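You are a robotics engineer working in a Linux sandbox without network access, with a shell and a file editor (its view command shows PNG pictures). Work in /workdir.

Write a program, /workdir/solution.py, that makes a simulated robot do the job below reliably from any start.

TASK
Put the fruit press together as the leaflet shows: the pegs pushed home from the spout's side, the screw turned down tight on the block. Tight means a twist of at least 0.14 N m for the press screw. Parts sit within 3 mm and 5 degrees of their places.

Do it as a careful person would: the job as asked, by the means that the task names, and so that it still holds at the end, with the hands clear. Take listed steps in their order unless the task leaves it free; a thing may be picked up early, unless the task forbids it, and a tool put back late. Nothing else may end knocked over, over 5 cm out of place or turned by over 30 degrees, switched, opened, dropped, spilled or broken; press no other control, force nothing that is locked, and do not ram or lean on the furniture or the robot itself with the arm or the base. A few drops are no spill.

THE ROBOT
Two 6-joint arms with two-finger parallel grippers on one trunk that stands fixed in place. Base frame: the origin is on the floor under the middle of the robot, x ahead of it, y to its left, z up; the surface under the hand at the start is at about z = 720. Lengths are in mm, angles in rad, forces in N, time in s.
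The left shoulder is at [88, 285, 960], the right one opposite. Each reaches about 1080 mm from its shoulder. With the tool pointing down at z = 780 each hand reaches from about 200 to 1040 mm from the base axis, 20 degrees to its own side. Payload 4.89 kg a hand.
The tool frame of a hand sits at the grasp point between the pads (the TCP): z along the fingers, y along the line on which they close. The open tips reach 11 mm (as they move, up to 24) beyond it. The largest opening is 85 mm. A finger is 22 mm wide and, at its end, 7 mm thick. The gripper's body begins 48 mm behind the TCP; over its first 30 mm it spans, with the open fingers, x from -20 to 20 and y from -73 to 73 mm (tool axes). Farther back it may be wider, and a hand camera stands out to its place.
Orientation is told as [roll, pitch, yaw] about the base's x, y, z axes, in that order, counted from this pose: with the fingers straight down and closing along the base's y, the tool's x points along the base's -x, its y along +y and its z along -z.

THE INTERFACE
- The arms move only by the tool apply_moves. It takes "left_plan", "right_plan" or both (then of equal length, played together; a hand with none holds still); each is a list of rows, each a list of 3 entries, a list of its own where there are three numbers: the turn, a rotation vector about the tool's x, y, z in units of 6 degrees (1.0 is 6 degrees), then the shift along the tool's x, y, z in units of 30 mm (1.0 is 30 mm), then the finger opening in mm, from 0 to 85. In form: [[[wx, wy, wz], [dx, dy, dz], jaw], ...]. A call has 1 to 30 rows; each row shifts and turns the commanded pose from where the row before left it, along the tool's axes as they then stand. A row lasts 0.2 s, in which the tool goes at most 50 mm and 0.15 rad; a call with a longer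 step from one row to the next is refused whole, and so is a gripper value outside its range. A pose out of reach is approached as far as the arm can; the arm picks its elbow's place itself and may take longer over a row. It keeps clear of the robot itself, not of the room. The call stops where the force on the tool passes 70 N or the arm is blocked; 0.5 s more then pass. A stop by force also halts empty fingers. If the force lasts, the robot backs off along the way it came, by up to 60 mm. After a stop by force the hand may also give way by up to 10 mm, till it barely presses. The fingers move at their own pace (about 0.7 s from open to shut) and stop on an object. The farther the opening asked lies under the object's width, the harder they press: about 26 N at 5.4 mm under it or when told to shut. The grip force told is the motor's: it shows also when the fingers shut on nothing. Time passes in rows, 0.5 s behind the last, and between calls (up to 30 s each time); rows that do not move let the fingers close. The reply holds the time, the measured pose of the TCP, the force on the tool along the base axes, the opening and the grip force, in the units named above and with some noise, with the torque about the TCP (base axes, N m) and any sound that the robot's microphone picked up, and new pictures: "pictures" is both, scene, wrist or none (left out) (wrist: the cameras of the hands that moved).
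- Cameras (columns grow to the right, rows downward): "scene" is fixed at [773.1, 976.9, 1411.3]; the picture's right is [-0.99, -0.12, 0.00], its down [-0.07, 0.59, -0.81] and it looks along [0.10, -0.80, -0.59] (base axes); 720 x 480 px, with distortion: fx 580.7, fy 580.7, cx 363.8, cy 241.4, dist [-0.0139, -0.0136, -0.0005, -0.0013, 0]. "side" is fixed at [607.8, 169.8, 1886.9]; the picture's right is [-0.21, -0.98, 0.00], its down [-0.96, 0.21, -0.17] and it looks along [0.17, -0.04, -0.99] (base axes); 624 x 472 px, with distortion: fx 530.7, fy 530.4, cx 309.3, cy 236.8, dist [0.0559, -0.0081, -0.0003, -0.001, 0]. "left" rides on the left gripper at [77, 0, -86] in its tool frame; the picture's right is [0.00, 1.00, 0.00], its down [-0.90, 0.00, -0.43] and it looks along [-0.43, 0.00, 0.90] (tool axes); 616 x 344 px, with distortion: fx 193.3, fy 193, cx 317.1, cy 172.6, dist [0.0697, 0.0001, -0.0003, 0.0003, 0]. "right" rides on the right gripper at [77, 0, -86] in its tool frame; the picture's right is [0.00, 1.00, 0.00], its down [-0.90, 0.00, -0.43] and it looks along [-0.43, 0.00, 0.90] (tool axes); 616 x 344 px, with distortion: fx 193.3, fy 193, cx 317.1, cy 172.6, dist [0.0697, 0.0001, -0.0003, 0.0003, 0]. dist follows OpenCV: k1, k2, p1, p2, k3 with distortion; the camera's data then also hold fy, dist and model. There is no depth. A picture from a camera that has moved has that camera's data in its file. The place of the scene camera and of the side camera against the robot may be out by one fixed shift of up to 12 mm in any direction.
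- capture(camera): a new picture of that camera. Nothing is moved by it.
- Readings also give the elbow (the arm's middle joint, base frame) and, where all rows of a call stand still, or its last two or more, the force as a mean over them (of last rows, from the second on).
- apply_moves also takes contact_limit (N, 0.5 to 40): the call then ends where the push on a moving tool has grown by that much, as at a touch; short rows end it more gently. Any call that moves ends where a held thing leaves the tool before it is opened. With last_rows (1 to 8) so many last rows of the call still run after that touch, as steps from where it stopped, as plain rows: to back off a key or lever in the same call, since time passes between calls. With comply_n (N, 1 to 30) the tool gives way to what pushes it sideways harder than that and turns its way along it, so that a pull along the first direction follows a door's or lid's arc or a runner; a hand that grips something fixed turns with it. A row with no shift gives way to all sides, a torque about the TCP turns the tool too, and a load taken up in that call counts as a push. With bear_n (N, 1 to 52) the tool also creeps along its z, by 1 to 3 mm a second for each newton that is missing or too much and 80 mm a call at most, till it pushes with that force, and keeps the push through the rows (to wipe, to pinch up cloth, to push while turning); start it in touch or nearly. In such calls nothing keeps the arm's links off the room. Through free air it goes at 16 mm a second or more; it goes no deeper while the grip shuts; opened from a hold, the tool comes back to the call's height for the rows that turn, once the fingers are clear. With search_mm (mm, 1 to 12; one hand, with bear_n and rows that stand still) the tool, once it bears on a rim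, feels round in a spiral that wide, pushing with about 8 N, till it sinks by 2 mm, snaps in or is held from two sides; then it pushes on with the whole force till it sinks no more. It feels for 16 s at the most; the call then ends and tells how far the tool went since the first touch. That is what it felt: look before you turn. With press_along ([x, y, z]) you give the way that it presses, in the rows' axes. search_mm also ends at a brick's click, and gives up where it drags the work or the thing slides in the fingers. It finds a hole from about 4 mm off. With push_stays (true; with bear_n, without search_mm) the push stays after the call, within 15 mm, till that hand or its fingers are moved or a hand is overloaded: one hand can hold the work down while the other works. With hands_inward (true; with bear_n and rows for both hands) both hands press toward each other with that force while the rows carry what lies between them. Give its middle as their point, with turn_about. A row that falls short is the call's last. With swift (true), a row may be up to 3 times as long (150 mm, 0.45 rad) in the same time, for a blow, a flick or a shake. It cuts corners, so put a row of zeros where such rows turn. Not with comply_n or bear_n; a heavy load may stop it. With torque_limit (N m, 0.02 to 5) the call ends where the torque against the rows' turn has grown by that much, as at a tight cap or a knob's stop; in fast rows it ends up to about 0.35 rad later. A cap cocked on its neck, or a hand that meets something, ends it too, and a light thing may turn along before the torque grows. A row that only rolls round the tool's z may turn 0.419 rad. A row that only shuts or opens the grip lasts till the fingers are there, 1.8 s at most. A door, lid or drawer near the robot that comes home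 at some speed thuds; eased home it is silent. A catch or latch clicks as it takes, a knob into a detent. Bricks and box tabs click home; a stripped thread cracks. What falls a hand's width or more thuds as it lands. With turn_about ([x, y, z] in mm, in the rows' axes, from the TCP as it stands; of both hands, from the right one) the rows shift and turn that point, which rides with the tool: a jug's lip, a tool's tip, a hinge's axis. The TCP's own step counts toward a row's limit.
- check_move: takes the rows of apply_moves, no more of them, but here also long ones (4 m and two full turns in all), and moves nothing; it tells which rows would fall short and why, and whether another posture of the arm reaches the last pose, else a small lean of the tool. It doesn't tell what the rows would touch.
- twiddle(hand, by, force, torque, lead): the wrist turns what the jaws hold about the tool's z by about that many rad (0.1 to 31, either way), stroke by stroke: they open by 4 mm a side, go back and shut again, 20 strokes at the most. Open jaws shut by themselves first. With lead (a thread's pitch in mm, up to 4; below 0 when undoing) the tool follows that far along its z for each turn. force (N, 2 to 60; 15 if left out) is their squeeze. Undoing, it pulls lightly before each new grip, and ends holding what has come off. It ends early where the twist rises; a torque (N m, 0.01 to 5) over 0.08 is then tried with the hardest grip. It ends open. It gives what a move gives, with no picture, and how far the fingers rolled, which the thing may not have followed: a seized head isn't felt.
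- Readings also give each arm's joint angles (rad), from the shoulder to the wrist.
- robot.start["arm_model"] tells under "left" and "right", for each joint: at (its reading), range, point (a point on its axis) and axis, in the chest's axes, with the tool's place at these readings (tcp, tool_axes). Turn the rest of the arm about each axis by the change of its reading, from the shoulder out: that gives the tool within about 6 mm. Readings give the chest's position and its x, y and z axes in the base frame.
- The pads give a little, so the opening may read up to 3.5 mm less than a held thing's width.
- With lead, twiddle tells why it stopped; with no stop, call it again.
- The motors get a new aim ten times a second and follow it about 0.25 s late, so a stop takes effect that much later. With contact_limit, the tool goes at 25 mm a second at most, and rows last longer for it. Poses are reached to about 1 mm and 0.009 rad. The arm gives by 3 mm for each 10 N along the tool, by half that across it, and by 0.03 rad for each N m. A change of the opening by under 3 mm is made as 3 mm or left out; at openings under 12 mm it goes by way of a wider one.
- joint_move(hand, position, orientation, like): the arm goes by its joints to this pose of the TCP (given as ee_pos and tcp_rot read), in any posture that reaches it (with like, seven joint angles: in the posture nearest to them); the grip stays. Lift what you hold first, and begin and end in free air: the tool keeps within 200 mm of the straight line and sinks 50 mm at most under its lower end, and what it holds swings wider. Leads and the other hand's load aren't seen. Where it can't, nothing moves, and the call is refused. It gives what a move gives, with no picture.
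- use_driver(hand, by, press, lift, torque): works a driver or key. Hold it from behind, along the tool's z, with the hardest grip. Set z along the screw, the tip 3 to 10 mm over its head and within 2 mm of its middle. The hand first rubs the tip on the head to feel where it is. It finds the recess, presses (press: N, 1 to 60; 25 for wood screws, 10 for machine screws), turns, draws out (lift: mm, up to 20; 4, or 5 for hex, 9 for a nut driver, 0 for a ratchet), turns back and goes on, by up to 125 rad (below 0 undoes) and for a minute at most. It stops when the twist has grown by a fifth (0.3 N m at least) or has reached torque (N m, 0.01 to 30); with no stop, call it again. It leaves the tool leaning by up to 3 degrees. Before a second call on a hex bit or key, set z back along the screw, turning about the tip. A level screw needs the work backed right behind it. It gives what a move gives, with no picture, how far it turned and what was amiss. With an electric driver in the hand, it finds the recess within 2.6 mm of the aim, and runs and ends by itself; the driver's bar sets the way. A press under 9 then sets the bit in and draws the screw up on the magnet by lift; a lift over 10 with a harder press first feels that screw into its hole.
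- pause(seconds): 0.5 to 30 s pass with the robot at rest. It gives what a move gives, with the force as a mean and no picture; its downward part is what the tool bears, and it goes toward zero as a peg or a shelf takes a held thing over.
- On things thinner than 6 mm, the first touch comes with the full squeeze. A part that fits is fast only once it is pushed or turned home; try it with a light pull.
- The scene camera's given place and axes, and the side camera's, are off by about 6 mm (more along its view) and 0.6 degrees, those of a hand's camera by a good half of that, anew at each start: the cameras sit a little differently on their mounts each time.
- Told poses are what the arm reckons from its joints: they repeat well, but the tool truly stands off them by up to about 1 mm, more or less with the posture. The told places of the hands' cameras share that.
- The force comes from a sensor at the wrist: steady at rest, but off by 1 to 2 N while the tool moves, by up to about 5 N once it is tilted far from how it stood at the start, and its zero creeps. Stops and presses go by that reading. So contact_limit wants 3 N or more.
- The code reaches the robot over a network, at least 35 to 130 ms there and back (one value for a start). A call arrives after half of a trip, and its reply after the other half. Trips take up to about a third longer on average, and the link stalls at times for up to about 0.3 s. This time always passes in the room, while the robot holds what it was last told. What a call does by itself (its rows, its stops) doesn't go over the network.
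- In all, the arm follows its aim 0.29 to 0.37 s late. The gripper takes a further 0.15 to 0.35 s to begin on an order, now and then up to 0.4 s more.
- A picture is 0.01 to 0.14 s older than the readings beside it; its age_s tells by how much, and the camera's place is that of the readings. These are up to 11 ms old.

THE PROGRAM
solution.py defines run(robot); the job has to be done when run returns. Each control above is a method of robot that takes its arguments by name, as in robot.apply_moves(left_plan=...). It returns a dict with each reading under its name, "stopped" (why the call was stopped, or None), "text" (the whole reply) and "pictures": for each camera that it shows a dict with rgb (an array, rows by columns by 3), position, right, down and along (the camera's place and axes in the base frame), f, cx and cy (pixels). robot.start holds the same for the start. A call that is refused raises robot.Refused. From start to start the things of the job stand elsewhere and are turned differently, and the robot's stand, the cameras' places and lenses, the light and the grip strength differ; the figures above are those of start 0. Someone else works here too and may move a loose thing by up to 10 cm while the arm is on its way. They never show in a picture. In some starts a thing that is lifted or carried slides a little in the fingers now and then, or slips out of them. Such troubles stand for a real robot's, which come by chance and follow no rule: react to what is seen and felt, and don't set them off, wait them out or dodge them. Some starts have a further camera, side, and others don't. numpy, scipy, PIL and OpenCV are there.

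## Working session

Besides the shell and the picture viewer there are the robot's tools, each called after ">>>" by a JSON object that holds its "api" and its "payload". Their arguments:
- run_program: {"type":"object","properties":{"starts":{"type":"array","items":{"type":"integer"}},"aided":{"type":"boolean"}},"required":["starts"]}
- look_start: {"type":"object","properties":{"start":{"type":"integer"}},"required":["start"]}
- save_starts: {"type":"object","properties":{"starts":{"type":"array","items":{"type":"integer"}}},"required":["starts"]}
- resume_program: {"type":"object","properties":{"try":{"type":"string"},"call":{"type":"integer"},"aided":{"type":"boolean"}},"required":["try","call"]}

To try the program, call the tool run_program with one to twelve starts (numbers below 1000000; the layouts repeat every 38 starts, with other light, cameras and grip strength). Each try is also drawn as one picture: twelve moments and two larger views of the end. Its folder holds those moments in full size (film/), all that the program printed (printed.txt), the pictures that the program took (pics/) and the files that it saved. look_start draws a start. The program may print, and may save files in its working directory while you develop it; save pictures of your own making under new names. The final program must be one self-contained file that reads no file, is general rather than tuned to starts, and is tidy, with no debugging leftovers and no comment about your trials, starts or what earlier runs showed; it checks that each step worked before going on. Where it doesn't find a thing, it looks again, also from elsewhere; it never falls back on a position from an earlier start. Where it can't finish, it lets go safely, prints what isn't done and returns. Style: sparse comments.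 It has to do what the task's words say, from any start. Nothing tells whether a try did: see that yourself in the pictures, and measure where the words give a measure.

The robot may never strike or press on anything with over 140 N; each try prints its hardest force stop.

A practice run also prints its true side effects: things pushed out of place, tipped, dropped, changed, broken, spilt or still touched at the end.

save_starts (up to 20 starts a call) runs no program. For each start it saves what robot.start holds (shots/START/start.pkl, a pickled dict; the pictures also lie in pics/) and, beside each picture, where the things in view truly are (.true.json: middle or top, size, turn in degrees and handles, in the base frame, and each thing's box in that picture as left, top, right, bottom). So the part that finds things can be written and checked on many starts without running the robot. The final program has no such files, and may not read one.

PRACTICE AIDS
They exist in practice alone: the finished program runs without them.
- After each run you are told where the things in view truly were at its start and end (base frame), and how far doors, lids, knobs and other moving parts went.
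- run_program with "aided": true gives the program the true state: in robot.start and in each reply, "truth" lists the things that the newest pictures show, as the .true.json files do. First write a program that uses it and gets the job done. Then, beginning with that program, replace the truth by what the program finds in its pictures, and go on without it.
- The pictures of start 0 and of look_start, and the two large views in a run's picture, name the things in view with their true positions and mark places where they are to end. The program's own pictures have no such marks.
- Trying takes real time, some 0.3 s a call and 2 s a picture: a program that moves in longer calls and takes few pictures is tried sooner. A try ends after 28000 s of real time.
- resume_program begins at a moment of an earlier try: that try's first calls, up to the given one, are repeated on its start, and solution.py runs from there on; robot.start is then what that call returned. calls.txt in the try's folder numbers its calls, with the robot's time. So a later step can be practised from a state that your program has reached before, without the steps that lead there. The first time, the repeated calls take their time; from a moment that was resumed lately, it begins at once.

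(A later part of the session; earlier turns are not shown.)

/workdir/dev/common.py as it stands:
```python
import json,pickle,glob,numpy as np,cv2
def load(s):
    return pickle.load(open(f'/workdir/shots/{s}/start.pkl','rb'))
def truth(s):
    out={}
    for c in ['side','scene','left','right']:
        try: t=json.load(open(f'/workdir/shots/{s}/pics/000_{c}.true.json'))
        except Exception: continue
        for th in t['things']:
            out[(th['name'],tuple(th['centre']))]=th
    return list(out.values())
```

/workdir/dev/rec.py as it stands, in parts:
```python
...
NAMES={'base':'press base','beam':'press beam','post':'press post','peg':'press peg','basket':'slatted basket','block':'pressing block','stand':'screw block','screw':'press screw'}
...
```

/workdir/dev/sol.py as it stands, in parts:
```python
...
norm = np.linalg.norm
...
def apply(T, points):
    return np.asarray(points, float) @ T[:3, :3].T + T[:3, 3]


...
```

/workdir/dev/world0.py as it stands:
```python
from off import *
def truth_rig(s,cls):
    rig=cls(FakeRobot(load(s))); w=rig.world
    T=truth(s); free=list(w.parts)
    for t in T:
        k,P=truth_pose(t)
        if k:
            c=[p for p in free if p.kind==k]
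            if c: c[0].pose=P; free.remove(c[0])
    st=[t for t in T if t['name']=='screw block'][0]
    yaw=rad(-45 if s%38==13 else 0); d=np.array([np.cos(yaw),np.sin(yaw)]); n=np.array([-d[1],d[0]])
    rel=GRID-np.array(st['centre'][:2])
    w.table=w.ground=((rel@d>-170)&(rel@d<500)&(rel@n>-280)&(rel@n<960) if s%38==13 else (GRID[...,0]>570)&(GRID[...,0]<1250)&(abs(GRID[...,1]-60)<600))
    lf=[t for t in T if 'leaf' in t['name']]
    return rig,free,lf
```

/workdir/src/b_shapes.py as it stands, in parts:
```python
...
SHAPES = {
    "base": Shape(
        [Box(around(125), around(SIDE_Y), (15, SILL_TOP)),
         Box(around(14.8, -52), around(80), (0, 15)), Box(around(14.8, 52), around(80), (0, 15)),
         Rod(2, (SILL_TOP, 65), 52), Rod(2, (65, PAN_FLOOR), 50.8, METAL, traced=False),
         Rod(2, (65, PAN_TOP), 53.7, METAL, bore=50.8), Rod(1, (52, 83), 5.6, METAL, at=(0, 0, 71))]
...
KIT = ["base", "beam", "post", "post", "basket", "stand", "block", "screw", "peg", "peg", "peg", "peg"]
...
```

View /workdir/dev/v/a.png

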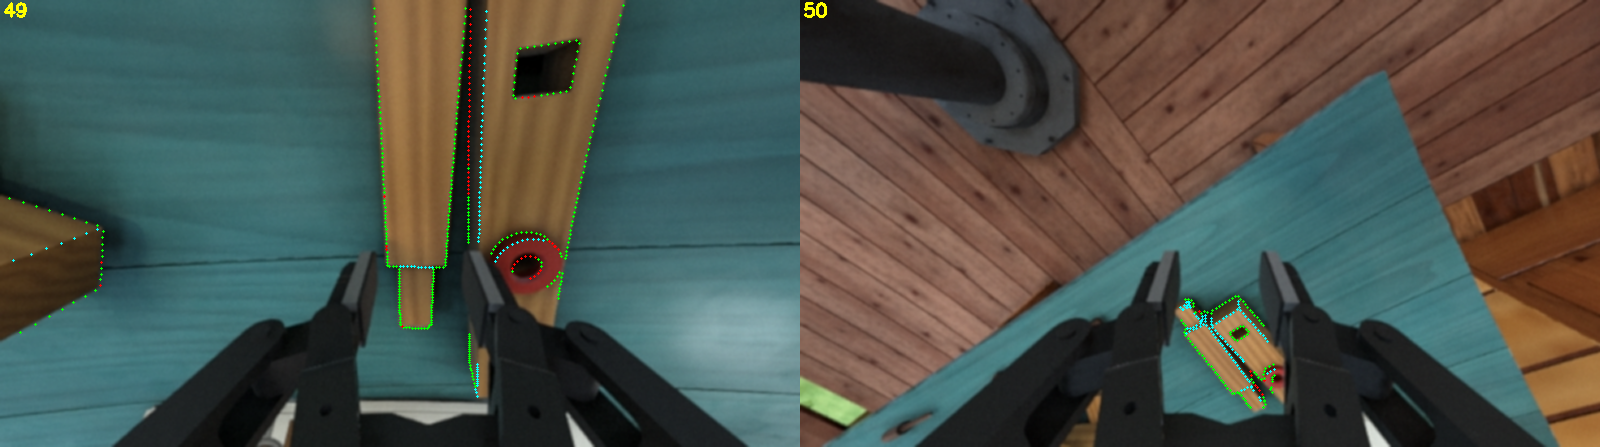

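```bash
cd /workdir/dev && cat > t_moved.py <<'E'
from rec import *
from common import truth as T0
for run in sys.argv[1:]:
    start,R,_,_=pickle.load(open(f'/workdir/runs/{run}/rec.pkl','rb')); s=int(run.split('start')[1])
    known=[(t['name'],np.array(t['centre'],float),t.get('yaw')) for t in T0(s%38)]
    seen=set()
    for k,e in enumerate(R):
        T=e['truth']; th=(T['things'] if isinstance(T,dict) else T) or []
        for t in th:
            c=np.array(t['centre'],float)
            if any(n==t['name'] and norm(c-p)<5 for n,p,_ in known): continue
            # believed?
            ok=False
            for kind,(pose,holder,grip,*_) in zip(KIT,e['parts']):
                if NAMES[kind]==t['name'] and pose is not None:
                    if holder: pose=e['arms'][holder][0]@grip
                    if norm(apply(pose,SHAPES[kind].middle)-c)<12: ok=True
            key=(t['name'],*np.round(c/8))
            if not ok and key not in seen: seen.add(key); print(run,k,round(e['t']),t['name'],c,t.get('tilt'))
    del R
E
OMP_NUM_THREADS=1 python3 t_moved.py 012_start{0,4,7,9,13,21} 011_start{5,6,7} 2>&1 | head -50
```

```text
012_start0 1 9 leaflet [1218.  379.  853.] 0
012_start0 109 912 press peg [834.  46. 943.] 93
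012_start4 1 9 leaflet [1147.  383.  853.] 0
012_start4 44 345 press base [819.  76. 764.] 0
012_start4 44 345 press post [848. -10. 853.] 0
012_start4 44 345 press peg [779. 160. 754.] 92
012_start4 44 345 press peg [779. -38. 729.] 90
012_start4 94 1147 press base [807.  98. 764.] 0
012_start4 94 1147 press post [720.  68. 853.] 0
012_start4 94 1147 press post [894. 129. 853.] 0
012_start4 94 1147 press peg [909.  97. 943.] 94
012_start4 94 1147 press peg [726.  48. 944.] 93
012_start4 94 1147 press peg [731.  41. 754.] 94
012_start4 94 1147 press peg [765. -33. 729.] 90
012_start4 94 1147 slatted basket [807.  98. 827.] 0
012_start4 94 1147 pressing block [808.  98. 865.] 0
012_start4 94 1147 press beam [807.  99. 929.] 0
012_start4 94 1147 press screw [807.  99. 948.] 0
012_start7 1 9 leaflet [1112.  277.  853.] 0
012_start7 35 238 press post [794. 320. 733.] 90
012_start7 128 1317 press post [764. -66. 853.] 0
012_start7 128 1317 press post [808. 113. 853.] 0
012_start7 128 1317 press peg [822. 109. 754.] 92
012_start7 128 1317 press peg [786. -72. 754.] 93
012_start7 128 1317 press peg [786. -73. 944.] 93
012_start7 128 1317 press peg [834. 104. 944.] 93
012_start9 1 9 leaflet [1117.  327.  853.] 0
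012_start9 51 335 press peg [758. 232. 770.] 114
012_start9 52 353 press peg [752. 233. 770.] 114
012_start9 64 476 press peg [632.  35. 765.] 114
012_start13 5 24 leaflet [1229.  -13.  853.] 0
012_start13 54 431 press peg [701. -15. 753.] 96
012_start13 96 820 press peg [699. -20. 752.] 96
012_start13 100 859 press peg [699. -22. 752.] 96
012_start13 110 971 press peg [698. -29. 752.] 97
012_start13 137 1504 press base [777. -89. 764.] 0
012_start13 137 1504 press post [868. -79. 853.] 0
012_start13 137 1504 press post [685. -97. 853.] 0
012_start13 137 1504 press peg [ 686. -114.  944.] 93
012_start13 137 1504 press peg [ 693. -142.  751.] 99
012_start13 137 1504 press peg [869. -93. 944.] 93
012_start13 137 1504 press peg [870. -93. 754.] 92
012_start13 137 1504 slatted basket [777. -87. 827.] 0
012_start13 137 1504 pressing block [776. -88. 865.] 0
012_start13 137 1504 press beam [777. -88. 929.] 0
012_start13 137 1504 press screw [777. -88. 948.] 0
012_start21 1 9 leaflet [1135.  372.  853.] 0
012_start21 134 1031 press peg [ 643. -101.  952.] 98
012_start21 135 1051 press peg [637. -96. 952.] 98
012_start21 198 1955 press post [677. -33. 853.] 0
```

```bash
cd /workdir; for s in 0 4 7 9 13 21; do echo "== $s: $(grep -h -o "^take [a-z]* [a-z]* [-0-9.]*\|^aside [a-z]*\|^site.*\|^Setback" runs/012_start$s/printed.txt | sed 's/take //; s/left/L/; s/right/R/; s/^aside \(.*\)/A:/' | tr '\n' '|' | cut -c1-620)"; done; cat dev/t_plan.py; python3 - <<'E'
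import pickle,numpy as np
for s,h in ((0,'right'),(7,'left'),(21,'left')):
    C=pickle.load(open(f'/workdir/runs/012_start{s}/calls.pkl','rb'))
    for i,c in enumerate(C):
        if c['stopped'] and 'left the tool' in c['stopped']:
            print(s,[(round(x['t'],1),x[h+'_ee_pos'],x[h+'_width']) for x in C[i-2:i+1]])
E
```

```text
== 0: site [840.0 140.0 720.6] 105.00 peg peg|A:|peg L 40.89|A:|peg L 40.38|base L 45.32|post L 39.99|post L 38.72|peg L 34.84|A:|peg L 41.30|A:|peg L 41.29|A:|peg L 39.92|peg L 9.90|basket L 47.92|block R 31.68|Setback|site [840.5 140.2 720.3] 105.42|block R 31.57|beam L 47.03|peg L 37.30|peg L 37.03|screw R 42.92|
== 4: site [795.0 80.0 720.3] 90.00|base L 45.40|post L 44.68|post L 42.89|peg L 35.16|peg R 34.92|Setback|site [820.0 77.0 720.3] 107.40|basket R 47.91|block R 37.44|beam L 47.09|peg L 36.45|peg L 35.66|screw R 45.59|Setback|site [690.0 80.0 720.3] 90.00|Setback|site [690.0 80.0 720.3] 90.00|Setback|site [690.0 80.0 720.3] 90.00|Setback|site [690.0 80.0 720.3] 90.00|Setback|site [690.0 80.0 720.3] 90.00|Setback|site [690.0 80.0 720.3] 90.00|Setback|
== 7: site [780.0 20.0 720.5] 60.00 peg|A:|peg R 40.23|base L 47.35|post L 36.08|post L 44.81|Setback|site [779.5 20.8 720.7] 59.93|A:|post L 15.96|Setback|site [779.4 21.0 720.7] 59.95 peg|A:|post L 16.23|post L 24.01|peg L 34.40|peg L 34.66|basket R 47.91|block R 37.61|beam L 46.55|peg L 35.98|peg R 34.69|screw R 36.49|Setback|site [780.4 17.3 720.0] 61.99|Setback|site [690.0 80.0 720.5] 90.00|Setback|site [690.0 80.0 720.5] 90.00|Setback|site [690.0 80.0 720.5] 90.00|Setback|site [690.0 80.0 720.5] 90.00|Setback|
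== 9: site [818.9 127.5 721.3] 80.66|post L 44.83|post L 44.44|peg L 34.79|Setback|site [820.7 127.2 721.0] 78.93|peg L 34.73|peg R 35.11|basket R 38.68|block R 36.61|beam L 46.81|peg L 35.75|Setback|site [828.7 132.6 720.4] 74.31|peg L 35.65|peg L 34.02|screw R 44.42|Setback|site [828.9 132.7 720.0] 74.53|
== 13: site [750.0 -100.0 720.2] 105.00 peg peg|A:|peg L 41.02|A:|peg L 34.50|base R 47.63|A:|post L 30.17|post L 34.59|A:|post L 36.60|post L 29.46|peg L 33.27|peg R 32.17|basket R 47.94|block R 37.61|A:|beam L -14.63|beam L 44.87|peg L 36.16|peg L 32.94|Setback|site [762.8 -103.6 720.1] 106.85|peg R 30.58|screw R 44.28|Setback|site [690.0 -100.0 720.2] 75.00|Setback|site [690.0 -100.0 720.2] 75.00|Setback|site [690.0 -100.0 720.2] 75.00|Setback|site [690.0 -100.0 720.2] 75.00|Setback|site [690.0 -100.0 720.2] 75.00|Setback|site [690.0 -100.0 720.2] 75.00|Setback|
== 21: site [750.0 -80.0 719.6] 60.00 block peg peg peg|A:|block R 47.84|A:|peg L 40.16|A:|peg L 35.64|A:|peg L 33.44|base R 44.10|post L 35.17|post L 40.16|peg L 34.87|peg R 33.88|basket R 47.95|block R 37.55|beam L 43.71|Setback|site [751.9 -80.2 718.5] 59.63|beam L 43.76|peg L 37.09|peg R 35.44|Setback|site [761.7 -77.3 719.2] 53.36|peg R 35.33|A:|screw R 19.81|screw R 44.06|Setback|site [762.0 -83.6 719.1] 56.97|Setback|Setback|site [762.0 -83.6 719.1] 56.97|Setback|site [762.0 -83.6 719.1] 56.97|Setback|Setback|
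from world0 import *
out=[]
sol.log=lambda *a:None
class Dry(Job):
    def take(s,part,plan):
        arm=plan.arm; s.park(s.other(arm))
        s.travel(arm,backed(part.pose@plan.grip.tool,APPROACH),plan.grip.width+18)
        arm.held,part.holder,part.grip=part,arm,inv(plan.grip.tool); part.came_from=part.pose
        s.go(arm,shifted(part.pose@plan.grip.tool,Z*(14 if part is s.base else LIFT))); arm.width=arm.jaw=arm.holding=plan.grip.width
        lean=np.degrees(np.arccos(min(1,-arm.pose[2,2])))
        out.append(f'{part.kind[:4]}:{arm.name[0]}{plan.score:.0f}/{lean:.0f}')
    def go(s,arm,T):
        arm.pose=arm.aim=T
        if arm.held: arm.held.pose=T@arm.held.grip
    def play(s,plans,**o):
        for a,p in plans.items(): s.go(a,p[-1]); a.width=a.jaw if not a.held else a.width; s.rows+=len(p)
    def drop(s,arm,pose):
        part=arm.held; s.go(arm,pose@inv(part.grip)); arm.held=part.holder=None; s.go(arm,backed(arm.pose,35))
    def put_down(s,arm,pose):
        s.travel(arm,shifted(pose,Z*20)@inv(arm.held.grip)); s.drop(arm,pose); out.append('(down)')
    def look_at_load(s,arm): pass
    def sight_press(s,v): pass
    def see(s,a): pass
    def misfit(s,*a): return 0
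    def insert(s,arm,step,goal):
        s.line_up(arm,step,goal); s.goal=s.seat(step).goals[goal]
    def let_go(s,arm): s.drop(arm,s.goal)
if __name__=='__main__':
  for n in map(int,sys.argv[1:]):
    rig,free,lf=truth_rig(n,Dry); out.clear(); rig.rows=0; t=time.process_time()
    try:
        rig.set_base()
        for step in STEPS: rig.fit_part(step)
        res='OK'
    except Trouble as e: res='FAIL '+str(e)
    print(n,res,[p.kind for p in free] or '',np.round([*rig.base.pose[:2,3],np.degrees(heading(rig.base.pose[:,0]))]).astype(int),f'{time.process_time()-t:.0f}s',rig.rows,' '.join(out).replace(' (down)','*'),flush=True)
0 [(514.3, [692.7, -232.6, 768.4], 51.7), (516.3, [692.6, -232.7, 768.4], 34.1), (518.1, [691.8, -233.1, 813.8], 22.9)]
7 [(230.8, [797.8, 281.2, 749.9], 26.0), (232.4, [798.3, 280.2, 795.4], 26.0), (235.0, [798.5, 280.0, 956.4], 0.0)]
7 [(1267.2, [776.9, 16.3, 1006.2], 41.6), (1268.2, [776.4, 16.0, 1007.9], 21.2), (1268.9, [776.9, 15.0, 1005.7], 0.0)]
21 [(658.2, [814.4, 381.0, 747.3], 65.9), (660.1, [814.4, 381.0, 747.2], 48.1), (661.5, [814.4, 380.9, 791.7], 35.3)]
```

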